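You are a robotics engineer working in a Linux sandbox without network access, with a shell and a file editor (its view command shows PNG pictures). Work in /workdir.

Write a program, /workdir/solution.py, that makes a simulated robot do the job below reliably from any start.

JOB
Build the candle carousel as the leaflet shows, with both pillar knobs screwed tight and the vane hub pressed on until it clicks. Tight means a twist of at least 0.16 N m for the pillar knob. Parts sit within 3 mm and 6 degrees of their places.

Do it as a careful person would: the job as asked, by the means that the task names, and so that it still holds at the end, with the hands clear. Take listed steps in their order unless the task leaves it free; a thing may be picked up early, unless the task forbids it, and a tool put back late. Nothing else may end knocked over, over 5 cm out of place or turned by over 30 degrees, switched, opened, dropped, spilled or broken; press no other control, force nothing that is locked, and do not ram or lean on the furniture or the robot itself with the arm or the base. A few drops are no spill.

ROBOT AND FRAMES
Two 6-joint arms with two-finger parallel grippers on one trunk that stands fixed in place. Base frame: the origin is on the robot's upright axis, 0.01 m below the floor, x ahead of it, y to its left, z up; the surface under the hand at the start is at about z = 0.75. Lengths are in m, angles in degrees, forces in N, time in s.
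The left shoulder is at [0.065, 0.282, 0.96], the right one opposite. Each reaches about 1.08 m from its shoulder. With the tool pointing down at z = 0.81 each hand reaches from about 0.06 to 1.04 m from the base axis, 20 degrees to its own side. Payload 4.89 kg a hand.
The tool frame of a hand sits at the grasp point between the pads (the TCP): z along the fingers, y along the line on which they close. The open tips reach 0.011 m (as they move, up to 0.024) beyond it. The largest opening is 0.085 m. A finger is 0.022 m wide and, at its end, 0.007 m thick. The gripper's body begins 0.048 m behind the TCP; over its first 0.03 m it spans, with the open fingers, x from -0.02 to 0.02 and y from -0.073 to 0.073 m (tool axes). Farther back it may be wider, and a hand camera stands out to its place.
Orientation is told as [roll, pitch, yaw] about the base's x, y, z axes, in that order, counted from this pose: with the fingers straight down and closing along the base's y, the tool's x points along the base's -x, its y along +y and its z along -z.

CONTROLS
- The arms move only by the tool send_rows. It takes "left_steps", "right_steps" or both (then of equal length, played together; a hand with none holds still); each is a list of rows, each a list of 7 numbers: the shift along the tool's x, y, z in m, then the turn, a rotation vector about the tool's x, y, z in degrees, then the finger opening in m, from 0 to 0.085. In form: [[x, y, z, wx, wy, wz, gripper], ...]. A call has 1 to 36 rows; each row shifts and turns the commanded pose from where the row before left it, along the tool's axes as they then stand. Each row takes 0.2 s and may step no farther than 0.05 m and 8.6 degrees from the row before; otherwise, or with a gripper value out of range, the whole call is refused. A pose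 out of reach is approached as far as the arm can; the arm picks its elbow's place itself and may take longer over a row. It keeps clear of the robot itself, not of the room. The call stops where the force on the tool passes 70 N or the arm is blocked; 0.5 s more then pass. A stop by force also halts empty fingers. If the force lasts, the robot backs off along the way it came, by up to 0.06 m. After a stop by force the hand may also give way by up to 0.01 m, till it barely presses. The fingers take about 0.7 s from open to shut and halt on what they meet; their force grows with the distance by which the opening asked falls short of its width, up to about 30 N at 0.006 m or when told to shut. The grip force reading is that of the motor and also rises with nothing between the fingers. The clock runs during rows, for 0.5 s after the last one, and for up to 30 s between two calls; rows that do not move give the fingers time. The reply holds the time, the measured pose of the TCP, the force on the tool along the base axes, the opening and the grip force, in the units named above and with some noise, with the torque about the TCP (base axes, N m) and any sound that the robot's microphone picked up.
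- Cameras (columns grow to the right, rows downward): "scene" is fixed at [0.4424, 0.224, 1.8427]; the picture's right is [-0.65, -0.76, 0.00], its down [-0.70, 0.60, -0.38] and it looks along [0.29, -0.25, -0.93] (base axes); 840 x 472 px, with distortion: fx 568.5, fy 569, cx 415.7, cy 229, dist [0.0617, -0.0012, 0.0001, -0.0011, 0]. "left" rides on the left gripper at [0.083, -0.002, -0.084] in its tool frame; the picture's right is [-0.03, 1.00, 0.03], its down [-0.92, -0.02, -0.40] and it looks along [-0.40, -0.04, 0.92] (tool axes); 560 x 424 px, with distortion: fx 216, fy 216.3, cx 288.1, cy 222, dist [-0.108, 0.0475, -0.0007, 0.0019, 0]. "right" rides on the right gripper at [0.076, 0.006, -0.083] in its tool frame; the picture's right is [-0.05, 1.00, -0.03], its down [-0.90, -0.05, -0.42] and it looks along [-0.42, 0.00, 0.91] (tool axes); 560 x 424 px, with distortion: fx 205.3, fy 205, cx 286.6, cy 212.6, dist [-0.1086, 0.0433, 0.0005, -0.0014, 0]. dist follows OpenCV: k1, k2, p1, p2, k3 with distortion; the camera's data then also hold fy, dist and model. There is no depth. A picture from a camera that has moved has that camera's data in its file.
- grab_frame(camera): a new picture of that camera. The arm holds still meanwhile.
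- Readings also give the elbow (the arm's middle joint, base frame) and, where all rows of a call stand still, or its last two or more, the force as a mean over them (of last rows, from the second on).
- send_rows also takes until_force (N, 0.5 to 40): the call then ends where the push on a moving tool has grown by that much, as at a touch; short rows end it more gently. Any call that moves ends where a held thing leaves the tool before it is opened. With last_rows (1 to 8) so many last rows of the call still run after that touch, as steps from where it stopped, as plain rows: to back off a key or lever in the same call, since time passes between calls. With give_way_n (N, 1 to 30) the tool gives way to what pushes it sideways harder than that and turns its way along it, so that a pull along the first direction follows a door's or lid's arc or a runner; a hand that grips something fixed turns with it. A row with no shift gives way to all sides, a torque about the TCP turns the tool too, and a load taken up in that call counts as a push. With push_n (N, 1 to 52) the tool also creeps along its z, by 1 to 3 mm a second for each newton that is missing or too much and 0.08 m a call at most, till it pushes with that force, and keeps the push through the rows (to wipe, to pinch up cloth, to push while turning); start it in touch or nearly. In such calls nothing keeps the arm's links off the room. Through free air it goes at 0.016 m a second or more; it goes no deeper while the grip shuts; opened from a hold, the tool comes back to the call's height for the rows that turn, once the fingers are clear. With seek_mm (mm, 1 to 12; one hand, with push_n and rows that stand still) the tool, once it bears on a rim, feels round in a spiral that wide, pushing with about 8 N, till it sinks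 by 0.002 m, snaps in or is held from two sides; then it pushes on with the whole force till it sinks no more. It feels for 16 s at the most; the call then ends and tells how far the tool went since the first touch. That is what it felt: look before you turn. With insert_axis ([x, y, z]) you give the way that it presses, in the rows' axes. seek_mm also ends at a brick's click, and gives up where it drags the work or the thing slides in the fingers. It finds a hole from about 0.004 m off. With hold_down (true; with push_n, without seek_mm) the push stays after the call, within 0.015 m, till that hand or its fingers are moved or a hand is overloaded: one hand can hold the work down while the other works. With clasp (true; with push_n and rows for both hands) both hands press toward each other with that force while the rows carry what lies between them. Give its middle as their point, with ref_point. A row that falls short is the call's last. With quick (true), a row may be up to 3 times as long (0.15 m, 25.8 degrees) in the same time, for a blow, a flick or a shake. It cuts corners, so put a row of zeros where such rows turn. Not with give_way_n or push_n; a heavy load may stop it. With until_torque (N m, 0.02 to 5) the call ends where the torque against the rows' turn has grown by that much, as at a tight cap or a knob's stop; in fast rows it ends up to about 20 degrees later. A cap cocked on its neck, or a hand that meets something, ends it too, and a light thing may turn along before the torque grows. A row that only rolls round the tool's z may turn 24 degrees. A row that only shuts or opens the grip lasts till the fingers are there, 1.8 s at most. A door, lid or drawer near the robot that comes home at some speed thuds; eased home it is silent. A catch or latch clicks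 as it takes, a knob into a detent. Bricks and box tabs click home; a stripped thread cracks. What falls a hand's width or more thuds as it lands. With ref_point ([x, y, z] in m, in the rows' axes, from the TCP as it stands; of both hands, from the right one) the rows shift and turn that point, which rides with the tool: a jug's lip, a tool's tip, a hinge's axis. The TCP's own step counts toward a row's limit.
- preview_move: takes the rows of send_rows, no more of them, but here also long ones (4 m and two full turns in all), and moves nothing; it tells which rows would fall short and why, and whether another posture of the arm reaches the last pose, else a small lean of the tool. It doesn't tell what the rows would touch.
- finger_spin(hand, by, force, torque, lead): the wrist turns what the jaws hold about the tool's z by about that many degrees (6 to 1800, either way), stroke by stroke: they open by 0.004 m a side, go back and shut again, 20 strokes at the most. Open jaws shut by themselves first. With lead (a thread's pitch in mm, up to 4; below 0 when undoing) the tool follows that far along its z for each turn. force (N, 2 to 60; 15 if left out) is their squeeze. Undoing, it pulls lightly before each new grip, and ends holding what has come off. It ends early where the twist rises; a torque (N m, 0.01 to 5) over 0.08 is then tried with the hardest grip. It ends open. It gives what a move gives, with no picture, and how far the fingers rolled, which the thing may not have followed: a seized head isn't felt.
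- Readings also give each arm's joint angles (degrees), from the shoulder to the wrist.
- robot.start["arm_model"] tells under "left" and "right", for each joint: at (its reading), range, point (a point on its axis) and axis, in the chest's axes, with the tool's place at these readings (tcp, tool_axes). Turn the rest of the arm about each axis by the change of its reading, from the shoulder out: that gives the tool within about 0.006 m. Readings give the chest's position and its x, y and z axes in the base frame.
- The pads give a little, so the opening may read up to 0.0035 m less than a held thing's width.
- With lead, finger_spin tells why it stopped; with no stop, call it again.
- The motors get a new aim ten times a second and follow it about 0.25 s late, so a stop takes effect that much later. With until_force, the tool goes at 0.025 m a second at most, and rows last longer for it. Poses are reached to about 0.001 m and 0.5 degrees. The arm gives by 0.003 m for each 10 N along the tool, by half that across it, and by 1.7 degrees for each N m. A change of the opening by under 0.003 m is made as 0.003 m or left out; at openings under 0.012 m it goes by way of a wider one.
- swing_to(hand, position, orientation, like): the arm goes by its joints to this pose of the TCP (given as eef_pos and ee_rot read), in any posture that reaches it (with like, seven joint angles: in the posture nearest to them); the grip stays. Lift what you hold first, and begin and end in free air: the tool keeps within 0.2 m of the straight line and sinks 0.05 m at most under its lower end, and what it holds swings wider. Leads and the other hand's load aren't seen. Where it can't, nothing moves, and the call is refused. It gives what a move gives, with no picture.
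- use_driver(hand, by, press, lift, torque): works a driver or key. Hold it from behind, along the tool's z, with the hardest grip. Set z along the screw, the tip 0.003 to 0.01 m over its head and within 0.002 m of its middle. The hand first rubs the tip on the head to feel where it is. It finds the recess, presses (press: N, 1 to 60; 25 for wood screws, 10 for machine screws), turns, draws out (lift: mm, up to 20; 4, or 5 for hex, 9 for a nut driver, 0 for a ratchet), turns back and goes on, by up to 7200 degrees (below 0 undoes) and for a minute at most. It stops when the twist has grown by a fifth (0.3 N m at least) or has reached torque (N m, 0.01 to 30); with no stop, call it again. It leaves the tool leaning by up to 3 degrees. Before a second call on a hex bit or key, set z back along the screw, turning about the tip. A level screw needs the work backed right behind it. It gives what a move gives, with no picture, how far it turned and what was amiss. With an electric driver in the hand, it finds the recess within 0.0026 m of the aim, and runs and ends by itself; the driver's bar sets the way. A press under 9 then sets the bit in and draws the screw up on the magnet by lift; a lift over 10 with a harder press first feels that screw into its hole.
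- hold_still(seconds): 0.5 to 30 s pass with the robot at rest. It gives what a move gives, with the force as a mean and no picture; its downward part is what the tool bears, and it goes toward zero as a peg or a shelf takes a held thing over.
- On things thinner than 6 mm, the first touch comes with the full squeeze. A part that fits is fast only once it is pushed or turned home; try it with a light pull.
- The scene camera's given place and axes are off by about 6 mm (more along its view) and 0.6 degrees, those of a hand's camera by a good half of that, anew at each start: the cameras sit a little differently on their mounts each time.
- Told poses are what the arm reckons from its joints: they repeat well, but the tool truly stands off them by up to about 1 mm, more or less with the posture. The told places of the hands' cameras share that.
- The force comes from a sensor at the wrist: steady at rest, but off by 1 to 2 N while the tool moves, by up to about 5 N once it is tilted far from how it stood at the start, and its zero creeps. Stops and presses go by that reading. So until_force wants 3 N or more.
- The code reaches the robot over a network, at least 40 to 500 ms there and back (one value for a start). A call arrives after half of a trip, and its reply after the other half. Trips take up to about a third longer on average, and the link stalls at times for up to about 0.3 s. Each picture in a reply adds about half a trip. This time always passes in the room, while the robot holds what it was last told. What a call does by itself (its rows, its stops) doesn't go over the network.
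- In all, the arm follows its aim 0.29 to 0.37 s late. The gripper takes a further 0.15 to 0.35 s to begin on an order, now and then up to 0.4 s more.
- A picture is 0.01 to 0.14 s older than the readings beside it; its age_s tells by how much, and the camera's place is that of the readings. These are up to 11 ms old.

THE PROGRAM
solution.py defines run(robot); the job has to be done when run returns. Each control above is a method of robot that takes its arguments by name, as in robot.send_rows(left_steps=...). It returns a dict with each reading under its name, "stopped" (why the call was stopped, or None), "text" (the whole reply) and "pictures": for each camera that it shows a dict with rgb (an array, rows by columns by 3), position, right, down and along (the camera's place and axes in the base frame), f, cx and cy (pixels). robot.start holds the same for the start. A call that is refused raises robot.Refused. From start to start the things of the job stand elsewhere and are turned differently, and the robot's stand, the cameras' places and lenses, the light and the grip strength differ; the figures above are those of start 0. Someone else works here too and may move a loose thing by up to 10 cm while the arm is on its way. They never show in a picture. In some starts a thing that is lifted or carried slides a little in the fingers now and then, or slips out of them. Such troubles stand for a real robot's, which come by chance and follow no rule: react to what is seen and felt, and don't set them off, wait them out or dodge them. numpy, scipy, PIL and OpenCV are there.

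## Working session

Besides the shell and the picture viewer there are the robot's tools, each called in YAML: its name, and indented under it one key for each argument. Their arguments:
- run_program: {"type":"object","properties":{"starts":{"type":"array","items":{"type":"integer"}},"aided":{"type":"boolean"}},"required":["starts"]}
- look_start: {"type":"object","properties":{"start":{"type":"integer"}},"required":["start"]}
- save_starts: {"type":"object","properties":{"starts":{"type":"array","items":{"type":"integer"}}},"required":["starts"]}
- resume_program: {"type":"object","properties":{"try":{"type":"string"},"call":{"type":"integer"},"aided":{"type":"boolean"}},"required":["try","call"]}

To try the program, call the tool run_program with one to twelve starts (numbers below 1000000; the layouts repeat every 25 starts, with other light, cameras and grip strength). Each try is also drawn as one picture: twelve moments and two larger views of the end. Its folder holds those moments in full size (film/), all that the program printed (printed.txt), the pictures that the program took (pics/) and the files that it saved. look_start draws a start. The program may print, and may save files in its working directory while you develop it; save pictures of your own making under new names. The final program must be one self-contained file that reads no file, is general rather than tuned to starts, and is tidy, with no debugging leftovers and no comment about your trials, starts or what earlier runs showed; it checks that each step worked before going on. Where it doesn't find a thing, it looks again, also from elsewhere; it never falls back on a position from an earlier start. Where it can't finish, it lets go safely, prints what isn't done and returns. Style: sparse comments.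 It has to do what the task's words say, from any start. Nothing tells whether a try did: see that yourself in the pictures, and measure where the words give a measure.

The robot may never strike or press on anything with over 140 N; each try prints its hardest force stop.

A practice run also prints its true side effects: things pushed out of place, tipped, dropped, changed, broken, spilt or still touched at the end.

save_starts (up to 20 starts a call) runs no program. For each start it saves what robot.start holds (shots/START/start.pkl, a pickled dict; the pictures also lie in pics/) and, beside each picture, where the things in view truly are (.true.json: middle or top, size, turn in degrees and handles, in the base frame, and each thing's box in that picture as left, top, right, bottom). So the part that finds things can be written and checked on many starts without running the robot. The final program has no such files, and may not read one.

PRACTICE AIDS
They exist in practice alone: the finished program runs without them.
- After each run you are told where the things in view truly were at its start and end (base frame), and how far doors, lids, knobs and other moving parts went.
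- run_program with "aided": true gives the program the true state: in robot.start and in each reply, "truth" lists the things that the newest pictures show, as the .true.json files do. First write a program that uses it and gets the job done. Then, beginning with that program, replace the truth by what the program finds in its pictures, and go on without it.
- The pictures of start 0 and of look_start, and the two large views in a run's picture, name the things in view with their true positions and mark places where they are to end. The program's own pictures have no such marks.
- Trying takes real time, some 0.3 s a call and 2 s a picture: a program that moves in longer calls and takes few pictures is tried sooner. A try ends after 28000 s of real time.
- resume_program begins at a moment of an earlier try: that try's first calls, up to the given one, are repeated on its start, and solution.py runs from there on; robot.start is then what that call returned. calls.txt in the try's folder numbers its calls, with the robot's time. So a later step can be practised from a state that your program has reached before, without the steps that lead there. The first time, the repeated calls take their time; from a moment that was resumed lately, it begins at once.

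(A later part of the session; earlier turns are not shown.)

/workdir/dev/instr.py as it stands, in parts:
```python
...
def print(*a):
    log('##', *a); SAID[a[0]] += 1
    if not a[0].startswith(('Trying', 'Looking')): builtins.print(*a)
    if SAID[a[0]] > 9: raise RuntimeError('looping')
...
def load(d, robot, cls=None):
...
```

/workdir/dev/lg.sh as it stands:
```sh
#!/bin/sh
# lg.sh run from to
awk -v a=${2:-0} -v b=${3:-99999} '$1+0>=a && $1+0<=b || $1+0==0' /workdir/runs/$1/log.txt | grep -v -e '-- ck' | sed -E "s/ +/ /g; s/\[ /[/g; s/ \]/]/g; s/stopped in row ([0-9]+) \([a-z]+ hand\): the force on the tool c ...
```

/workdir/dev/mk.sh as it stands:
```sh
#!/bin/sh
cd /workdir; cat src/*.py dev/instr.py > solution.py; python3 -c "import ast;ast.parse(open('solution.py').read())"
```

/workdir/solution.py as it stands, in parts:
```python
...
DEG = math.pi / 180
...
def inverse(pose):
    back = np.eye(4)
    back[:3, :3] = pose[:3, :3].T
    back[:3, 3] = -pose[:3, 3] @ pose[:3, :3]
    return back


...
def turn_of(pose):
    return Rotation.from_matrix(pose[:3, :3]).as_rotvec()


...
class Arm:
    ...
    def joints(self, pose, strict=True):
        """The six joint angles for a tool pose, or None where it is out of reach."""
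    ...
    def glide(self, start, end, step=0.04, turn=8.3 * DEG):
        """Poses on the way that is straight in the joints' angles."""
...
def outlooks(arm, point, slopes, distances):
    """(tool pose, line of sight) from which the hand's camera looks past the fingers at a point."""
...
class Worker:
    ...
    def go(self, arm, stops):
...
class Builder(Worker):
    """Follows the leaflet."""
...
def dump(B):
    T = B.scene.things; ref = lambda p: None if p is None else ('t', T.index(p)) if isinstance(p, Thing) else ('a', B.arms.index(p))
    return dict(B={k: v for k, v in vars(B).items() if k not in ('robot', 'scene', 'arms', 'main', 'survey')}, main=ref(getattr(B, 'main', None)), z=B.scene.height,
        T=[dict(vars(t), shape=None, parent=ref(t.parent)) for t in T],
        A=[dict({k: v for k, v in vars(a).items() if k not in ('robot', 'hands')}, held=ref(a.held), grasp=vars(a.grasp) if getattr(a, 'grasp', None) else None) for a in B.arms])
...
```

```bash
cd /workdir; cat src/09_build.py
```

```text
# ---------------------------------------------------------------- building

Seats = collections.namedtuple("Seats", "bearer poses entry")
SEATS = {
    "tealight": Seats("base", [frame(cup * MM) for cup in CUPS], 6.5 * MM),
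    "turntable": Seats("base", [frame(Z * 22 * MM)], 18 * MM),
    "tree": Seats("turntable", [frame(peg * MM) for peg in PEGS], 10.5 * MM),
    "snowman": Seats("turntable", [frame(peg * MM) for peg in PEGS], 10.5 * MM),
    "pillar": Seats("base", [frame((rod + Z * 22) * MM) for rod in RODS], 134 * MM),
    "crossbar": Seats("base", [frame(Z * 134 * MM)], 46 * MM),
    "knob": Seats("base", [frame((rod + Z * 151.8) * MM) for rod in RODS], 4.5 * MM),
    "hub": Seats("base", [frame(Z * 166 * MM)], 14 * MM),
    "vane": Seats("hub", [frame(polar(20, a, 14.7) * MM, Z * a) for a in np.arange(6) * 60 * DEG], 11.5 * MM),
}
GUIDES = {"crossbar": ["turntable"], "knob": ["crossbar"], "hub": ["crossbar", "turntable"],
          "tree": ["turntable"], "snowman": ["turntable"], "vane": ["hub"]}
PLUGS, FASTENED = ("tealight", "turntable", "vane"), ("knob", "hub")
SLACK = {"tealight": 3.3 * MM, "knob": 2.0 * MM, "hub": 4.5 * MM}
PLAY = {"base": freedom(3, 0, 0, 2), "turntable": freedom(0, 0, 2.5, 8), "crossbar": freedom(0.3, 0, 0, 0.2),
        "hub": freedom(0.7, 0.3, 0.5, 8)}
SLIDES = {"knob": (0.7, 0.4, 3, 0.3, 0.7, 0.3), "tealight": (0.5, 0.4, 3, 0.5, 2, 0.5),
          "vane": (2, 0.4, 3, 0.4, 5, 0.8)}
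IN_FINGERS = {kind: np.repeat([MM, DEG], 3) * SLIDES.get(kind, (1, 0.4, 3, 0.5, 3, 0.5)) for kind in SEATS}
FAR_SLIDE = np.repeat([MM, DEG], 3) * (3, 0.4, 3, 3, 6, 0.5)
Rotor = collections.namedtuple("Rotor", "period grip_height grip_width")
ROTORS = {"turntable": Rotor(120, 138 * MM, 5.6 * MM), "hub": Rotor(60, 29.5 * MM, 14 * MM)}
SPINDLE_TIP = Z * 158 * MM
KNOB_TORQUE, KNOB_LEAD, KNOB_TRAVEL = 0.21, 1.25, 7.5 * MM


class Builder(Worker):
    """Follows the leaflet."""

    def mounted(self, kind):
        return [t for t in self.scene.all(kind) if isinstance(t.parent, Thing)]

    def to_do(self):
        return [kind for kind in LEAFLET if len(self.mounted(kind)) < KIT[kind]]

    def build(self):
        self.survey()
        tries, inspected = collections.Counter(), False
        while self.to_do() or not inspected:
            step = (self.to_do() or ["inspection"])[0]
            tries[step] += 1
            if tries[step] > 24 + 8 * KIT.get(step, 0):
                raise Unfinished(f"too many tries at the {step}")
            try:
                self.find_lost(self.free_seats)
                if not self.to_do():
                    inspected = self.inspect()
                elif self.base_is_handy(spare=-6 * MM * bool(self.mounted("tealight"))) or self.mounted("turntable"):
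                    self.advance(step)
                else:
                    self.shift_base()
            except Trouble as trouble:
                print(f"Trying again: {trouble}.")

    def withdraw(self):
        """Puts down whatever is in hand and takes both arms clear."""
        failures = Trouble, Unfinished, self.robot.Refused
        if arm := self.holder():
            with contextlib.suppress(*failures):
                self.stage(arm.held)
        if arm := self.holder():
            with contextlib.suppress(*failures):
                arm.shift(Z * (self.scene.height - arm.held.place[2]), 4 * MM, until_force=3)
                self.release(arm)
        for arm in self.arms * 2:
            with contextlib.suppress(*failures):
                self.travel(arm, arm.rest)

    def inspect(self):
        views = self.peer(self.the("hub").place, [], 2)
        self.locate(views, self.guides("vane"))
        for vane in self.mounted("vane"):
            self.check(vane, views)
        return True

    def base_is_handy(self, pose=None, spare=0.0):
        """Whether the main arm reaches the knobs and the hub with its fingers straight down."""
        pose = self.the("base").pose if pose is None else pose
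        places = apply(pose, np.array([RODS[0] + Z * 205, RODS[1] + Z * 205, Z * 250]) * MM)
        outward = unit((pose[:3, 3] - self.main.root) * (1, 1, 0))
        return all(self.main.joints(tool_pose(place + outward * (spare + 0.008), heading(outward))) is not None
                   for place in places)

    def shift_base(self):
        """One step toward a base within reach: clears a part out of its way, or else carries it."""
        if arm := self.holder():
            return self.stage(arm.held)
        base = self.the("base")
        space = self.space(base, *self.mounted("tealight"))
        for place, blockers in self.sites(base):
            goals = [pose for spin in sorted(spins(180, 15), key=lambda spin: -spin[0, 0])
                     if self.base_is_handy(pose := shifted(base.pose @ spin, place - base.place), 0.012)]
            move = goals and space.move(self.arms, base, base.pose, base.sunk, goals[:1], base.sunk, True)
            if move and blockers:
                self.reserved = np.vstack([base.shape.cloud + spot for spot in np.linspace(base.place, place, 4)])
                return self.stage(blockers[0])
            if move:
                self.pick(move)
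                return self.set_down(move.arm, move.goal)
        raise Unfinished("the base can't be brought within reach")

    def sites(self, base):
        """Places for the base, the best first, each with the parts that lie in the way to it."""
        floor = Floor(self.table, np.zeros((0, 3)))
        spots = floor.spots[floor.room(ring(0.085, 0)) > 0]
        reach = {arm: norm(spots - arm.root[:2], axis=1) for arm in self.arms}
        ways = spots - base.place[:2]
        costs = 10 * norm(ways, axis=1) + 99 * (reach[self.main] > 0.86) + (reach[self.other(self.main)] > 0.86)
        blocked = {}
        for thing in self.scene.things:
            if thing is not base:
                points = apply(thing.pose, thing.shape.cloud)[:, :2] - base.place[:2]
                points = points[thin(points, 8 * MM)]
                shares = np.clip(ways @ points.T / ((ways * ways).sum(1)[:, None] + 1e-9), 0, 1)
                distance = norm(points - shares[..., None] * ways[:, None], axis=2).min(1)
                blocked[thing] = distance < min(0.115, norm(points, axis=1).min() - MM)
                small = thing.kind in SEATS and thing.kind not in TALL
                costs += blocked[thing] * (0.7 if small else 99)
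                costs += 0.7 * (thing.kind in SEATS) * ramp(cdist(ways, points).min(1), 0.15, 0.115) * ~blocked[thing]
        for k in np.argsort(costs)[:(costs < 99).sum()]:
            yield np.array([*spots[k], self.scene.height]), [t for t in blocked if blocked[t][k]]

    def free_seats(self, kind):
        if kind not in SEATS:
            return []
        bearer = self.the(SEATS[kind].bearer)
        taken = [t.local[:3, 3] for t in self.scene.things if t.parent is bearer]
        return [bearer.pose @ seat for seat in SEATS[kind].poses
                if all(norm(seat[:3, 3] - place) > 10 * MM for place in taken)]

    def strays(self):
        """The loose parts that lie on the carousel."""
        return [t for t in self.scene.things if t.kind in SEATS and not t.parent
                and norm((t.middle - self.the("base").place)[:2]) < 0.11]

    def seat_under(self, thing):
        poses = [seat @ spin for seat in self.free_seats(thing.kind) for spin in symmetries(thing.kind)
                 if norm((seat[:3, 3] - thing.place)[:2]) < 8 * MM]
        return min(poses, key=lambda pose: gap(pose, thing.pose)[1], default=None)

    def mounting(self, thing, start, limit=math.inf):
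        seats, rise = self.free_seats(thing.kind), SEATS[thing.kind].entry + HOVER
        return self.space(thing).move(self.arms, thing, start, thing.sunk, seats, rise, True, limit)

    def advance(self, kind):
        """One step toward the next part of this kind: picks one up, or sets the one in hand in place."""
        if arm := self.holder():
            wanted = arm.held.kind == kind
            if wanted and arm.grasp.final and arm.misses < 2:
                if put := self.delivery(arm, self.free_seats(kind), SEATS[kind].entry + HOVER):
                    return self.mount(arm, put[1])
            return self.stage(arm.held, onward=wanted)
        for thing in self.strays():
            if (seat := self.seat_under(thing)) is not None:
                thing.sunk = max(thing.sunk, SEATS[thing.kind].entry + 12 * MM)
                if thing.kind == kind and kind not in FASTENED and not thing.rejected:
                    return self.take_over(thing, seat, self.peer(thing.middle, [], 2))
        loose = self.strays()[:1] or [t for t in self.scene.all(kind) if not t.parent]
        if loose[0].kind != kind:
            return self.stage(loose[0])
        loose.sort(key=lambda t: self.space(t).covers(t) + norm(t.place - self.the("base").place))
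        best = None
        for thing in [t for t in loose if t.fumbles < 2]:
            best = self.turning(thing, thing.pose, best[0] - 1 if best else math.inf) or best
            if best and best[0] < 4.5:
                break
        if best and best[1]:
            return self.turn_rotor(self.the(SEATS[kind].bearer), best[1])
        if best:
            return self.pick(best[2])
        return self.stage(next((t for t in loose if self.space(t).grip(self.arms, t)), loose[0]), onward=True)

    def delivery(self, arm, goals, rise):
        """(cost, goal) for the thing in hand. If it has slid, it may have to be let go a little above."""
        space, thing = self.space(arm.held), arm.held
        for short in (0, 2.5 * MM, 6 * MM)[:2 + (rise == HOVER)]:
            poses = [shifted(goal, Z * short) for goal in goals]
            if put := space.easiest(arm, thing.kind, arm.grasp, inverse(thing.local), poses, rise - short):
                return put[0], shifted(put[1], -Z * short)
        return None

    def turning(self, thing, start, limit=math.inf):
        """(cost, angle, move): the best way to mount a thing, after turning the rotor by that angle."""
        bearer, best = self.the(SEATS[thing.kind].bearer), None
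        before = bearer.local
        for angle in sorted(range(-180, 180, 20), key=abs) if bearer.kind in ROTORS else [0]:
            bearer.local = before @ frame(turn=Z * angle * DEG)
            effort = bool(angle) + abs(angle) / 600
            if move := self.mounting(thing, start, limit - effort):
                limit = move.cost + effort
                best = limit, angle * DEG, move
        bearer.local = before
        return best

    def stage(self, thing, onward=False, depth=0):
        """Picks a thing up, or lays it down, on its way to a better spot on the table."""
        arm, space, options = self.holder(), self.space(thing), []
        if thing.kind in TOPS:
            return self.set_down(arm, frame((*thing.place[:2], self.scene.height), Z * heading(thing.pose[:3, 0])))
        if not arm and not space.grip(self.arms, thing):
            return self.make_room(thing, depth)
        for rank, spot in self.spots(thing, space):
            limit = min([70] + [cost for cost, _ in options]) - 6 * rank
            if arm:
                move = self.delivery(arm, [spot], HOVER)
            else:
                above = [shifted(spot, Z * 5 * MM)]
                move = space.move(self.arms, thing, thing.pose, thing.sunk, above, HOVER, False, limit)
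            if move:
                then = onward and self.turning(thing, spot, min(20, limit - move[0]))
                options.append((move[0] + (then[0] if then else onward * random.uniform(20, 22)) + 6 * rank, move))
        if not options:
            raise Unfinished(f"there is no way to lay the {thing.kind} down")
        move = cheapest(options)[1]
        return self.set_down(arm, move[1]) if arm else self.pick(move)

    def make_room(self, thing, depth):
        blockers, move = self.blockers(thing)
        parts = [t for t in blockers if t.kind != "rack"]
        if parts and depth < 2:
            balls = move.arm.body(thing.pose @ move.take)
            self.reserved = np.vstack([ring(ball[3] * share, 0, ball[:3]) for ball in balls[20:] for share in (0.5, 1)])
            return self.stage(parts[0], depth=depth + 1)
        if not any(self.shift_rack(rack, thing, set(blockers) - {rack}) for rack in blockers if rack not in parts):
            raise Unfinished(f"there is no room to grip the {thing.kind}")
        return None

    def turn_rotor(self, rotor, angle):
        before, (_, height, width) = rotor.local, ROTORS[rotor.kind]
        place = apply(rotor.pose, Z * (height + tip_reach(width)))
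        arm = self.main
        pose = tool_pose(place, heading(place - arm.root) - angle / 2)
        then = [turned(pose, Z * angle * k / 4, place) for k in range(5)]
        self.travel(arm, shifted(pose, Z * 0.03), then, width + 0.024)
        self.locate([self.look(arm)], [self.the("base"), rotor])
        place = apply(rotor.pose, Z * (height + tip_reach(width)))
        arm.move(shifted(pose, place - pose[:3, 3]), until_force=6)
        arm.set_grip(0)
        arm.move(turned(arm.aim, Z * angle, place))
        rotor.local = before @ frame(turn=Z * angle)
        arm.set_grip(width + 0.024)
        arm.shift(Z * 0.03)
        self.locate([self.look(arm)], [self.the("base"), rotor])

    def watch(self, arm, point, then):
        """Sets the other hand's camera where it sees the held thing meet its seat from the side."""
        watcher, thing, space = self.other(arm), arm.held, self.space()
        balls = np.vstack([arm.body(pose) for pose in [arm.aim, *then]])
        low = shifted(arm.pose, -Z * 0.012)
        solids = [(t.shape, low @ t.local if t is thing else t.pose) for t in self.scene.things]
        solids.append((arm.hand(arm.opening).shape, low))
        chosen = np.argsort(norm(thing.shape.skin[:200], axis=1))[:90]
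        skin = apply(low @ thing.local, thing.shape.skin[chosen] + 2 * MM * thing.shape.normals[chosen])
        seat = ring(6 * MM, (3 if thing.kind in PLUGS else -4) * MM, point)
        candidates = [(watcher.aim, point - apply(watcher.aim, watcher.lens[:3, 3]))]
        ahead = unit(candidates[0][1]) @ (watcher.aim @ watcher.lens)[:3, :3]
        candidates = candidates * int(ahead[2] > 0.85 and -0.4 < ahead[1] < -0.05)
        candidates += outlooks(watcher, point, (8, 18, 28, 40, 55), (0.17, 0.21, 0.26, 0.33))

        def awkwardness(pose, sight):
            way = unit(sight)
            grazing = ramp(-way[2], 0.5, 0.25) * (thing.kind == "vane" and not self.mounted("vane"))
            tried = sum(norm(way - other) < 0.4 for other in self.tried_sights)
            return 6 * norm(sight) - 2 * min(0.8, abs(way @ low[:3, 1])) + watcher.effort(pose) + 3 * grazing + tried

        queue = sorted((awkwardness(*candidate), k, False) for k, candidate in enumerate(candidates))
        while queue:
            cost, k, rated = heapq.heappop(queue)
            pose, sight = candidates[k]
            if rated:
                if legs := [[]] if pose is watcher.aim else space.route(watcher, pose, 0, arm.body(arm.aim), WIDE):
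                    self.drive(watcher, legs, WIDE)
                    self.tried_sights.append(unit(sight))
                    return [arm, watcher]
            elif apart(watcher, [pose], balls, 0.03) and space.room(watcher, pose, WIDE) > TRANSIT + 4 * MM:
                seen = [in_sight(point - sight, points, solids, balls[:ARM_BALLS]).mean() for points in (skin, seat)]
                heapq.heappush(queue, (cost + ramp(seen[0], 0.3, 0) + 1.5 * ramp(seen[1], 0.6, 0), k, True))
        return [arm]

    def guides(self, kind):
        return [self.the(name) for name in ["base", *GUIDES.get(kind, [])]]

    def riders(self, rotor):
        return [t for t in self.scene.things if t.parent is rotor and rotor.kind in ROTORS]

    def play(self, part):
        return freedom(0, 0, 0.1, 8) if part.kind == "turntable" and self.mounted("crossbar") else PLAY[part.kind]

    def measure(self, views, guides, thing=None, reaches=COARSE):
        """Fits the guiding parts and the thing over them together, so that the cameras' errors cancel."""
        parts = [(t, t.local, np.eye(4), self.play(t)) for t in guides]
        if thing and thing.parent in self.arms:
            pad = thing.parent.pads()
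            parts.append((thing, pad, inverse(pad) @ thing.local, IN_FINGERS[thing.kind]))
        elif thing:
            parts.append((thing, thing.local, np.eye(4), freedom(1, 1, 3, 3)))
        tolds, sigmas = [view.told for view in views], np.array([part[3] for part in parts])

        def update(x):
            changes = np.zeros(sigmas.shape)
            changes[sigmas > 0] = x[3 * len(views):]
            for view, told, shift in zip(views, tolds, x[:3 * len(views)].reshape(-1, 3)):
                view.told = shifted(told, shift)
            for (part, before, after, _), change in zip(parts, changes):
                part.local = before @ frame(change[:3], change[3:]) @ after

        shown = dict.fromkeys(t for part in parts for t in [part[0], *self.riders(part[0])])
        focus = thing and apply(thing.pose, np.array([Z * 0] + RODS * (thing.kind == "crossbar")) * MM)
        solve(list(itertools.product(shown, views)), update, [0.7 * MM] * 3 * len(views) + [*sigmas[sigmas > 0]],
              self.scene.things, reaches, focus)
        return [agreement(part[0], views, self.scene.things) for part in parts]

    def locate(self, views, guides, thing=None):
        """Measures the guiding parts, searching farther for any that doesn't fit, and then a held thing."""
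        things, befores = self.scene.things, [part.local for part in guides]
        scores = self.measure(views, guides)
        for part, before, score in zip(guides, befores, scores):
            if score < 0.55 and part.kind != "crossbar":
                period = ROTORS[part.kind].period if part.kind in ROTORS else 20
                axes, trials = part.pose, [(-score - 0.06, part.local)]
                for part.local in [before @ spin for spin in spins(period, period / 8)]:
                    fit = refine(part, views, self.play(part), things, axes, reaches=(8, 6, 4, 2))
                    trials.append((-fit, part.local))
                part.local = cheapest(trials)[1]
        for rotor in [part for part in guides if self.riders(part)]:
            trials, fitted = [], rotor.local
            for angle in range(0, 360, ROTORS[rotor.kind].period):
                rotor.local = fitted @ frame(turn=Z * angle * DEG)
                fit = sum(rating(rider, views, things) for rider in self.riders(rotor))
                trials.append((0.25 * bool(angle) - fit, rotor.local))
            rotor.local = cheapest(trials)[1]
        if thing:
            self.find_in_fingers(views, thing)
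        if thing or min(scores) < 0.55:
            scores = self.measure(views, guides, thing, FINE)
        if scores[0] < 0.3 and not guides[0].alarms:
            guides[0].lost = True
            raise Trouble("the base has been moved")

    def find_in_fingers(self, views, thing):
        """Tries the ways in which a held thing may have slid. The farther, the better it has to fit."""
        arm, usual, trials = thing.parent, IN_FINGERS[thing.kind], []
        arm.settle()
        pad = arm.pads()
        origins = inverse(pad) @ thing.local, inverse(arm.hold @ pad)

        def fit(origin, x=0, z=0, turn=0, play=usual, reaches=FINE):
            thing.local = pad @ frame((x * MM, 0, z * MM), Y * turn * DEG) @ origin
            score = refine(thing, views, play, self.scene.things, arm.pose @ pad, reaches=reaches)
            slips = [inverse(pad) @ thing.local @ inverse(other) for other in origins]
            slip = min(norm([*slip[:3, 3], *turn_of(slip)] / usual) + 0.5 * k for k, slip in enumerate(slips))
            if play is usual or score > 0.55 and arm.pinches(thing):
                trials.append((0.08 * math.log(1 + slip / 2.5) - score, thing.local))

        fit(origins[1])
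        fit(origins[0], reaches=COARSE)
        for slide in itertools.product([0], (0, 3, 6), (0, -4, 4)):
            fit(origins[0], *slide)
        for slide in itertools.product((0, -6, 6, -12, 12), (0, 8, 16, 24, -8), (0, -10, 10, -24, 24, -44, 44)):
            if cheapest(trials)[0] > -0.55:
                fit(origins[0], *slide, FAR_SLIDE, COARSE)
        thing.local = cheapest(trials)[1]

    def mount(self, arm, goal):
        thing, kind = arm.held, arm.held.kind
        bearer, entry, guides = self.the(SEATS[kind].bearer), SEATS[kind].entry, self.guides(kind)
        seat, pose = inverse(bearer.pose) @ goal, goal @ inverse(thing.local)
        hover, then = shifted(pose, Z * (entry + HOVER)), [pose, backed(pose)]
        aside = pose[:3, 1] * math.copysign(0.035, pose[:3, 1] @ (arm.root - pose[:3, 3]))
        then += {"crossbar": [shifted(hover, aside)], "knob": [pose @ spin for spin in spins(360, 30)]}.get(kind, [])
        self.shunned.append(pose)
        arm.misses, arm.clicks = arm.misses + 1, 0
        self.travel(arm, hover, then)
        cameras = self.watch(arm, goal[:3, 3] + Z * entry, then)

        def target():
            return bearer.pose @ seat

        def spindle():
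            return shifted(target(), (apply(guides[1].pose, SPINDLE_TIP) - target()[:3, 3]) * (1, 1, 0))

        try:
            self.locate([self.look(camera) for camera in cameras], guides, thing)
            if kind == "crossbar":
                self.engage(cameras, guides, spindle, entry, 30 * MM, aside)
                turntable, entry = guides.pop(), 22.5 * MM
                turntable.local = frame(turntable.local[:3, 3], Z * heading(turntable.local[:3, 0]))
            self.engage(cameras, guides, target, entry)
        except Trouble:
            if arm.held:
                arm.shift(Z * max(0, hover[2, 3] - arm.aim[2, 3]), 0.006)
            raise
        if kind == "hub":
            self.press_home(arm)
        if kind == "knob":
            self.tighten(arm)
        self.release(arm)
        self.take_over(thing, target(), [self.look(camera) for camera in cameras])

    def take_over(self, thing, seat, views):
        """Counts a thing on a seat as part of the carousel, if these views bear that out."""
        thing.pose = seat @ {"vane": DROOP, "knob": frame(-Z * KNOB_TRAVEL)}.get(thing.kind, np.eye(4))
        thing.attach(self.the(SEATS[thing.kind].bearer))
        if thing.kind == "hub":
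            self.locate(views, self.guides("hub") + [thing])
        else:
            self.check(thing, views)
        self.start_afresh()
        for view in views:
            self.audit(view)

    def check(self, thing, views):
        """Sees whether a mounted thing sits in its place, at last from more sides. If not, it is loose again."""
        seat, guides = thing.local, self.guides(thing.kind)
        shift, tilt = {"tealight": (3, 6), "knob": (4.5, 20)}.get(thing.kind, (3, 10))
        for effort in range(3):
            thing.local = seat
            with contextlib.suppress(Trouble):
                views = self.peer(thing.middle, views, 2 * (effort == 2))
            if effort:
                self.locate(views, guides)
            score = self.measure(views, guides, thing)[-1]
            off = inverse(seat) @ thing.local
            if score > (0.3 if effort else 0.5) and norm(off[:3, 3]) < shift * MM and lean(off) < tilt * DEG:
                thing.local = seat @ frame(turn=turn_of(off) * (thing.kind in PLAY))
                return
        thing.attach(None)
        thing.sunk, thing.lost, thing.rejected = SEATS[thing.kind].entry + 12 * MM, score < 0.5, True
        raise Trouble(f"the {thing.kind} does not sit right")

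    def engage(self, cameras, guides, target, entry, end=0.0, aside=0):
        """Lines the held thing up over its seat and lowers it by touch until it is `end` above it."""
        arm = cameras[0]
        thing = arm.held
        slack = SLACK.get(thing.kind, 2.3 * MM)

        def over(height, offset):
            pose = shifted(target(), Z * height + offset) @ inverse(thing.local)
            if arm.joints(pose) is not None and gap(pose, arm.aim)[1] < 10 * DEG:
                arm.move(pose, 4 * MM, until_force=6)
            if np.greater(gap(pose, arm.aim), (3 * MM, 5 * DEG)).any():
                arm.misses -= 0.6
                raise Trouble(f"the {thing.kind} could not be lined up")
            arm.trim(thing.local[:3, 3], [*(target()[:3, 3] + offset)[:2], thing.place[2]])

        def left():
            return thing.place[2] - target()[2, 3] - end

        for attempt in range(4):
            over(entry + 5 * MM, aside)
            self.locate([self.look(camera) for camera in cameras], guides, thing)
            over(entry + 3 * MM, polar(1.2 * MM * (attempt > 1), attempt * math.pi + arm.misses * 1.6))
            arm.shift(-Z * min(left() + 2.5 * MM * (not end), 0.024), 1.5 * MM, until_force=4.5)
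            stalls = int(left() > entry - end - 1.5 * MM)
            while left() > (slack if stalls else 1.2 * MM) and stalls < 3:
                before = left()
                if stalls != 1:
                    far = left() > 0.02
                    arm.shift(-Z * (left() - 0.01 if far else left() + 2.5 * MM), (4 if far else 1.5) * MM,
                              until_force=7, give_way_n=2)
                elif SEATS[thing.kind].bearer == "base" and not end and (attempt or left() < entry - 4 * MM):
                    arm.seek()
                elif left() > entry - end - 1.5 * MM:
                    break
                stalls = stalls + 1 if before - left() < 1.5 * MM else 0
            if left() < slack:
                return
            arm.shift(Z * (entry - end + 5 * MM - left()), 0.006)
        raise Trouble(f"the {thing.kind} does not go in")

    def press_home(self, arm):
        light = arm.force[2]
        for _ in range(18):
            if not arm.clicks and arm.force[2] - light < 52:
                arm.shift(-Z * 2 * MM)
        arm.move(seated := arm.pose)
        if not arm.clicks:
            if arm.shift(Z * 0.03, 2 * MM, until_force=5):
                raise Trouble("the hub did not click")
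            arm.move(seated, 2 * MM)

    def tighten(self, arm):
        knob = arm.held
        for turn in range(7):
            arm.spin(by=1800, force=15, torque=KNOB_TORQUE, lead=KNOB_LEAD)
            if "torque asked" in (arm.stopped or "") and turn:
                return
            if "on nothing" in (arm.stopped or ""):
                break
        self.release(arm)
        knob.lost = True
        raise Trouble("the knob did not come tight")


def run(robot):
    builder = Builder(robot)
    try:
        builder.build()
        print("The carousel is built.")
    except (Trouble, Unfinished, robot.Refused) as reason:
        print(f"Stopped, as {reason}. Not done: {', '.join(builder.to_do()) or 'the last look at the vanes'}.")
    builder.withdraw()
```

```bash
cd /workdir; grep -l "did not arrive" runs/*/printed.txt | tail; cat dev/instr.py | head -150; cat dev/odd.sh
```

```text
runs/030_start101/printed.txt
runs/030_start107/printed.txt
runs/030_start110/printed.txt
runs/032_start110/printed.txt
runs/044_start119/printed.txt
runs/050_start202/printed.txt
runs/050_start207/printed.txt


# ======== dev instrumentation
import os, pickle, time, glob, traceback, builtins
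np.set_printoptions(precision=1, suppress=True, linewidth=200)
class Rec:
    def __init__(s, r): s.r, s.start, s.Refused, s.n, s.last, s.truth = r, r.start, r.Refused, 0, r.start, []
    def __getattr__(s, name):
        def call(**k):
            s.n += 1; rep = getattr(s.r, name)(**k)
            if 'right_eef_pos' in rep: s.last = rep
            if name == 'grab_frame':
                s.truth = rep.get('truth') or []; rep['pictures'][k['camera']]['n'] = s.n; rep['pictures'][k['camera']]['truth'] = s.truth
            else:
                h = k.get('hand') or ('left' if 'left_steps' in k else 'right'); F = np.array(rep[h + '_wrist_force'])
                snd = [l for l in rep['text'].split('\n') if 'heard' in l]
                if rep['stopped'] or snd or norm(F) > 7 or name != 'send_rows':
                    log('   ', name[:4], h[0], {a: b for a, b in k.items() if 'steps' not in a}, 'F', F, 'g%.1f z%.1f' % (rep[h + '_opening'] / MM, rep[h + '_eef_pos'][2] / MM), (rep['stopped'] or '')[:130], snd or '')
            return rep
        return call
def log(*a):
    with open('log.txt', 'a') as f: builtins.print('%d %.0fs' % (R_.n, R_.last['t']), *a, file=f)
SAID = collections.Counter()
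def print(*a):
    log('##', *a); SAID[a[0]] += 1
    if not a[0].startswith(('Trying', 'Looking')): builtins.print(*a)
    if SAID[a[0]] > 9: raise RuntimeError('looping')
def eul(p): return Rotation.from_matrix(p[:3, :3]).as_euler('xyz', degrees=True)
TN = {'base': 'carousel base', 'tree': 'fir tree', 'tealight': 'tealight', 'knob': 'knob', 'hub': 'hub'}
def terr(t, truth):
    if isinstance(truth, dict): truth = truth.get('things', [])
    c = [x for x in truth if x['name'].endswith(TN.get(t.kind, t.kind))]
    mid = apply(t.pose, Z * .078) if t.kind == 'base' else t.middle
    if not c: return '-'
    x = min(c, key=lambda x: norm(mid - x['centre'])); return f"err{(mid - x['centre']) / MM} tilt {lean(t.pose) / DEG:.1f}/{x['tilt']}"
def overlay(v, things, others, focus, size=380):
    uv = v.project(apply(focus.pose, focus.shape.points)); lo, hi = np.maximum(uv.min(0) - 25, 0), np.minimum(uv.max(0) + 25, v.size)
    k = size / max((hi - lo).max(), 10); c = (lo + hi) / 2; M = np.array([[k, 0, size / 2 - k * c[0]], [0, k, size / 2 - k * c[1]]])
    im = cv2.warpAffine(v.rgb, M, (size, size), flags=cv2.INTER_CUBIC)[:, :, ::-1].copy()
    for t in things:
        o = Outline(t, v, others)
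        if len(o.points) > 3:
            for p in o.pixels() @ M[:, :2].T + M[:, 2]: cv2.circle(im, (int(p[0] * 16), int(p[1] * 16)), 12, (255, 255, 0) if t is focus else (255, 0, 255), -1, cv2.LINE_AA, 4)
    cv2.putText(im, f'{v.raw["n"]} {v.mount.side} {focus.kind}', (2, 12), 0, .45, (0, 255, 0)); return im
def dump(B):
    T = B.scene.things; ref = lambda p: None if p is None else ('t', T.index(p)) if isinstance(p, Thing) else ('a', B.arms.index(p))
    return dict(B={k: v for k, v in vars(B).items() if k not in ('robot', 'scene', 'arms', 'main', 'survey')}, main=ref(getattr(B, 'main', None)), z=B.scene.height,
        T=[dict(vars(t), shape=None, parent=ref(t.parent)) for t in T],
        A=[dict({k: v for k, v in vars(a).items() if k not in ('robot', 'hands')}, held=ref(a.held), grasp=vars(a.grasp) if getattr(a, 'grasp', None) else None) for a in B.arms])
def load(d, robot, cls=None):
    B = object.__new__(cls or Builder); vars(B).update(d['B']); B.robot = robot
    T = [object.__new__(Thing) for _ in d['T']]; B.arms = [object.__new__(Arm) for _ in d['A']]; B.scene = Scene(d['z'], T)
    ref = lambda r: r and (T if r[0] == 't' else B.arms)[r[1]]; B.main = ref(d['main'])
    for t, e in zip(T, d['T']): vars(t).update(vars(Thing(e['kind'], None))); vars(t).update(e, shape=SHAPES[e['kind']], parent=ref(e['parent']))
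    for a, e in zip(B.arms, d['A']):
        g = None
        if e['grasp']: g = object.__new__(Grasp); vars(g).update(e['grasp'])
        vars(a).update(e, robot=robot, hands={}, held=ref(e['held']), grasp=g)
    return B
def wrap_(cls, name):
    def deco(f):
        old = getattr(cls, name); setattr(cls, name, lambda s, *a, **k: f(old, s, *a, **k))
    return deco
def instrument():
    @wrap_(View, '__init__')
    def _(old, s, pic, *a): old(s, pic, *a); s.raw = pic
    @wrap_(Worker, 'look')
    def _(old, s, arm):
        v = old(s, arm); pickle.dump((dict(v.raw, rgb=cv2.imencode('.png', v.rgb)[1]), arm.side, dump(s)), open(f'v/{v.raw["n"]}.pkl', 'wb')); return v
    @wrap_(Worker, 'find_lost')
    def _(old, s, *a):
        pickle.dump(dump(s), open(f'ck/{R_.n}.pkl', 'wb')); L = R_.last
        with open('ck/index.txt', 'a') as f: builtins.print(R_.n, L['t'], *L['right_eef_pos'], *L['left_eef_pos'], file=f)
        log('-- ck cpu%.0f' % time.process_time()); lost = [t for t in s.scene.things if t.lost]; old(s, *a)
        for t in lost: log('found', t.kind, t.place / MM, eul(t.pose), terr(t, R_.truth))
    @wrap_(Worker, 'confirm')
    def _(old, s, t, views):
        p = t.place.copy(); r = old(s, t, views)
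        log('  confirm', t.kind, r, '%.2f' % rating(t, views, s.scene.things), 'moved', (t.place - p) / MM, terr(t, R_.truth))
        cv2.imwrite(f'ov/{R_.n:04d}_c_{t.kind}.jpg', overlay(views[-1], [t], s.scene.things, t)); return r
    @wrap_(Worker, 'pick')
    def _(old, s, m):
        log('PICK', m.thing.kind, m.arm.side, m.thing.place / MM, 'tool', eul(m.thing.pose @ m.take @ DOWN), 'cost %.1f' % m.cost, 'final' * m.grasp.final, 'askew%.0f' % (gap(m.take, m.hold)[1] / DEG) * (m.thing.kind == 'vane')); old(s, m)
    @wrap_(Arm, 'trim')
    def _(old, s, p, q): n = R_.n; old(s, p, q); log('    trim', R_.n - n, (apply(s.pose, p) - q) / MM, 'drift', (s.pose - s.aim)[:3, 3] / MM)
    @wrap_(Arm, 'set_grip')
    def _(old, s, o): old(s, o); o not in (0, 34 * MM) or log('  opening %.1f' % (s.opening / MM), 'force', R_.last[s.side + '_grasp_force'])
    @wrap_(Worker, 'set_down')
    def _(old, s, arm, g): log('SET', arm.held.kind, g[:3, 3] / MM); old(s, arm, g)
    @wrap_(Worker, 'drive')
    def _(old, s, arm, legs, *a):
        if arm.held and s.table is not None:
            P = np.array([(p @ arm.held.local)[:3, 3] for leg in [[arm.aim]] + legs for p in leg])
            log('  carry', arm.held.kind, 'minx-edge %.0f' % ((P[:, 0].min() - s.table[:, 0].min()) / MM), 'ends %.0f' % ((P[[0, -1], 0].min() - s.table[:, 0].min()) / MM), 'top %.0f' % ((P[:, 2].max() - s.scene.height) / MM), 'legs', len(legs))
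        old(s, arm, legs, *a)
    @wrap_(Worker, 'go')
    def _(old, s, arm, stops):
        a = arm.aim
        try: old(s, arm, stops)
        except Trouble:
            for p in (a, arm.pose, *stops): log('   go', arm.side, p[:3, 3] / MM, eul(p @ DOWN), arm.joints(p, False) / DEG)
            log('   true joints', R_.last[arm.side + '_joint angles'], R_.last['text'][-300:].replace('\n', ' ')); raise
    @wrap_(Worker, 'feel_table')
    def _(old, s): h = old(s); log('table seen %.4f felt %.4f' % (s.scene.height, h)); return h
    @wrap_(Builder, 'turn_rotor')
    def _(old, s, r, a): log('TURN', r.kind, round(a / DEG)); old(s, r, a)
    @wrap_(Builder, 'mount')
    def _(old, s, arm, g): log('MOUNT', arm.held.kind, 'tool', eul(g @ inverse(arm.held.local) @ DOWN)); old(s, arm, g)
    @wrap_(Worker, 'release')
    def _(old, s, arm): log('  release at', (arm.held.place - Z * s.scene.height) / MM, 'F', arm.force, 'g%.1f' % (arm.opening / MM), R_.last[arm.side + '_grasp_force']); return old(s, arm)
    @wrap_(Builder, 'measure')
    def _(old, s, views, bearers, thing=None, *a):
        return old(s, views, bearers, thing, *a) if INLOC else told(old, s, views, bearers, thing, *a)
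    @wrap_(Builder, 'locate')
    def _(old, s, *a):
        INLOC.append(1)
        try: told(old, s, *a)
        finally: INLOC.pop()
    INLOC = []
    def told(old, s, views, bearers, thing=None, *a):
        parts = [*bearers] + [thing] * bool(thing); before = [p.local for p in parts]; r0 = old(s, views, bearers, thing, *a); r = r0 or [agreement(p, views, s.scene.things) for p in parts]
        truth = [x for v in views for x in (v.raw['truth'].get('things', []) if isinstance(v.raw['truth'], dict) else v.raw['truth'])]
        log('  m%d' % len(views), ' | '.join(f'{p.kind} {sc:.2f} d{(p.local - b)[:3, 3] / MM} r{turn_of(p.local @ inverse(b)) / DEG} {terr(p, truth)}' for p, b, sc in zip(parts, before, r)))
        cv2.imwrite(f'ov/{R_.n:04d}_m_{parts[-1].kind}.jpg', np.hstack([overlay(v, parts, s.scene.things, parts[-1]) for v in views])); return r0
run_ = run
def run(robot):
    global R_, Builder
    R_ = Rec(robot); instrument()
    for d in ('ck', 'ov', 'v'): os.makedirs(d, exist_ok=True)
    S = robot.start
    if S['t'] > 1:
        key = np.array([S['t'] / 3000, *S['right_eef_pos'], *S['left_eef_pos']]); c = []
        for f in glob.glob('/workdir/runs/*/ck/index.txt'):
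            for l in open(f):
                n, *x = map(float, l.split()); x[0] /= 3000; c.append((norm(key - x), f.replace('index.txt', '%d.pkl' % n), int(n)))
        e, f, R_.n = min(c); log('resume', f, e); B = load(pickle.load(open(f, 'rb')), R_); B.survey = lambda: None
        cls = Builder; cls.__new__ = lambda *a: B; cls.__init__ = lambda *a: None
    try: run_(R_)
    except Exception: log(traceback.format_exc()); builtins.print(traceback.format_exc().split('\n')[-2])
    builtins.print(*[f'{k[14:-1]} x{n};' for k, n in SAID.items() if k.startswith('Trying')])
    import resource; log('END cpu%.0f mem%.0f' % (time.process_time(), resource.getrusage(0).ru_maxrss / 1e3))
#!/bin/sh
for r in "$@"; do echo "== $r"; sh /workdir/dev/lg.sh $r | awk '/MOUNT/{k=$3;m=0} /^[0-9]+ m[12]/{m++; if(m==6) print $1,"many looks",k} /##|False|SEEK|thud|found|left the tool/{print; next} /send/{if(match($0,/F \[[^]]*\]/)){split(substr($0,RSTART+3,RLENGTH-4),f," "); if(f[1]^2+f[2]^2+f[3]^2>200 && k!="hub") print k,$0}}' | cut -c1-130; done
```

```bash
cd /workdir; for r in runs/051_start202 runs/051_start207; do grep -n -B6 -A4 "did not arrive" $r/printed.txt | cut -c1-400; done; head -5 runs/050_start202/calls.txt | cut -c1-300; grep -n -i -E "blocked|short|stopp" runs/050_start202/calls.txt runs/050_start207/calls.txt | cut -c1-260 | head -20
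```

```text
1 0.1 s grab_frame
2 0.3 s grab_frame
3 2.1 s send_rows
4 4.1 s send_rows
5 5.9 s send_rows
```

```bash
cd /workdir; cat > dev/x7.py <<'EOF'


def run(robot):
    import pickle
    np.set_printoptions(precision=0, suppress=True, linewidth=200)
    B = Builder(robot)
    for arm in B.arms: B.go(arm, [arm.rest])
    rng = np.random.default_rng(0); out = []
    for arm in B.arms[::-1]:
        n = 0
        while n < (260 if arm.side == 'left' else 100):
            point = np.array([rng.uniform(.6, 1.0), rng.uniform(-.05, .45), rng.uniform(.78, .95)]) * arm.mirror
            C = list(outlooks(arm, point, (8, 18, 28, 40, 55), (0.17, 0.21, 0.26, 0.33)))
            C = [c for c in C if c[0][2, 3] > .8]
            if not C: continue
            pose = C[rng.integers(len(C))][0]; n += 1
            P = [arm.aim] + arm.glide(arm.aim, pose, 0.08, 16 * DEG)
            rows = [[*s[:3, 3].tolist(), *np.degrees(turn_of(s)).tolist(), 0.085] for s in [inverse(a) @ b for a, b in zip(P, P[1:])]][:36]
            try: t = robot.preview_move(**{arm.side + '_steps': rows})['text']
            except robot.Refused as e: t = 'REF ' + str(e)
            out.append((arm.side, pose, np.array([arm.joints(p, False) / DEG for p in P]), t))
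    pickle.dump(out, open('prev.pkl', 'wb'))
EOF
cat src/*.py dev/x7.py > solution.py
```

```text
(no output)
```

run_program:
  starts: [119]
  aided: true

```text
start 119: the program ran to its end; ended at 99 s after 364 calls; force stops 0; side effects: none; picture: runs/052_start119/film.png
truly, at the start (base frame, m): carousel base middle [0.808, -0.156, 0.811], turned -101.0 degrees; turntable middle [0.801, -0.593, 0.824], turned -9.0 degrees; snowman middle [0.991, -0.235, 0.763], turned 30.0 degrees; fir tree middle [0.683, -0.505, 0.763], turned -92.0 degrees; fir tree middle [0.849, -0.342, 0.763], turned -72.0 degrees; pillar middle [0.853, -0.448, 0.801], turned -153.0 degrees; pillar middle [0.821, -0.477, 0.801], turned 0.0 degrees; crossbar middle [0.612, -0.2, 0.739], turned 75.0 degrees; vane middle [0.73, 0.28, 0.74], turned -130.0 degrees; vane middle [0.838, 0.302, 0.74], turned 82.0 degrees; vane middle [0.795, 0.096, 0.74], turned 95.0 degrees; vane middle [1.055, 0.191, 0.74], turned -21.0 degrees; vane middle [1.023, 0.088, 0.74], turned 169.0 degrees; vane middle [0.955, -0.005, 0.74], turned -140.0 degrees; cream tealight middle [0.654, -0.583, 0.741], turned -101.0 degrees; cream tealight middle [0.566, -0.538, 0.741], turned -26.0 degrees
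truly, at the end (base frame, m): carousel base middle [0.808, -0.156, 0.811], turned -101.0 degrees; turntable middle [0.801, -0.593, 0.824], turned -9.0 degrees; snowman middle [0.991, -0.235, 0.763], turned 30.0 degrees; fir tree middle [0.683, -0.505, 0.763], turned -92.0 degrees; fir tree middle [0.849, -0.342, 0.763], turned -72.0 degrees; pillar middle [0.853, -0.448, 0.801], turned -153.0 degrees; pillar middle [0.821, -0.477, 0.801], turned 0.0 degrees; crossbar middle [0.612, -0.2, 0.739], turned 75.0 degrees; vane middle [0.73, 0.28, 0.74], turned -130.0 degrees; vane middle [0.838, 0.302, 0.74], turned 82.0 degrees; vane middle [0.795, 0.096, 0.74], turned 95.0 degrees; vane middle [1.055, 0.191, 0.74], turned -21.0 degrees; vane middle [1.023, 0.088, 0.74], turned 169.0 degrees; vane middle [0.955, -0.005, 0.74], turned -140.0 degrees; cream tealight middle [0.654, -0.583, 0.741], turned -101.0 degrees; cream tealight middle [0.566, -0.538, 0.741], turned -26.0 degrees
```

```bash
cd /workdir; python3 - <<'EOF'
import pickle, collections, re, numpy as np
np.set_printoptions(precision=0, suppress=True, linewidth=200)
o = pickle.load(open('runs/052_start119/prev.pkl','rb'))
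c = collections.Counter(re.sub(r'[-\d.]+','#',t)[:160] for _,_,_,t in o)
for k,v in c.most_common(8): print(v,k)
for s,p,q,t in o:
    if 'short' in t and 'No row' not in t and 'no row' not in t: print(s, p[:3,3]*1000, q[-1], t[:130].replace('\n',' '))
EOF
```

```text
360 every row is in reach
```

```bash
cd /workdir; sh dev/mk.sh; cp -r src bak/src_f; df -h /workdir | tail -1; du -sh runs
```

```text
/dev/vda        252G   13G   69G  16% /
11G	runs
```

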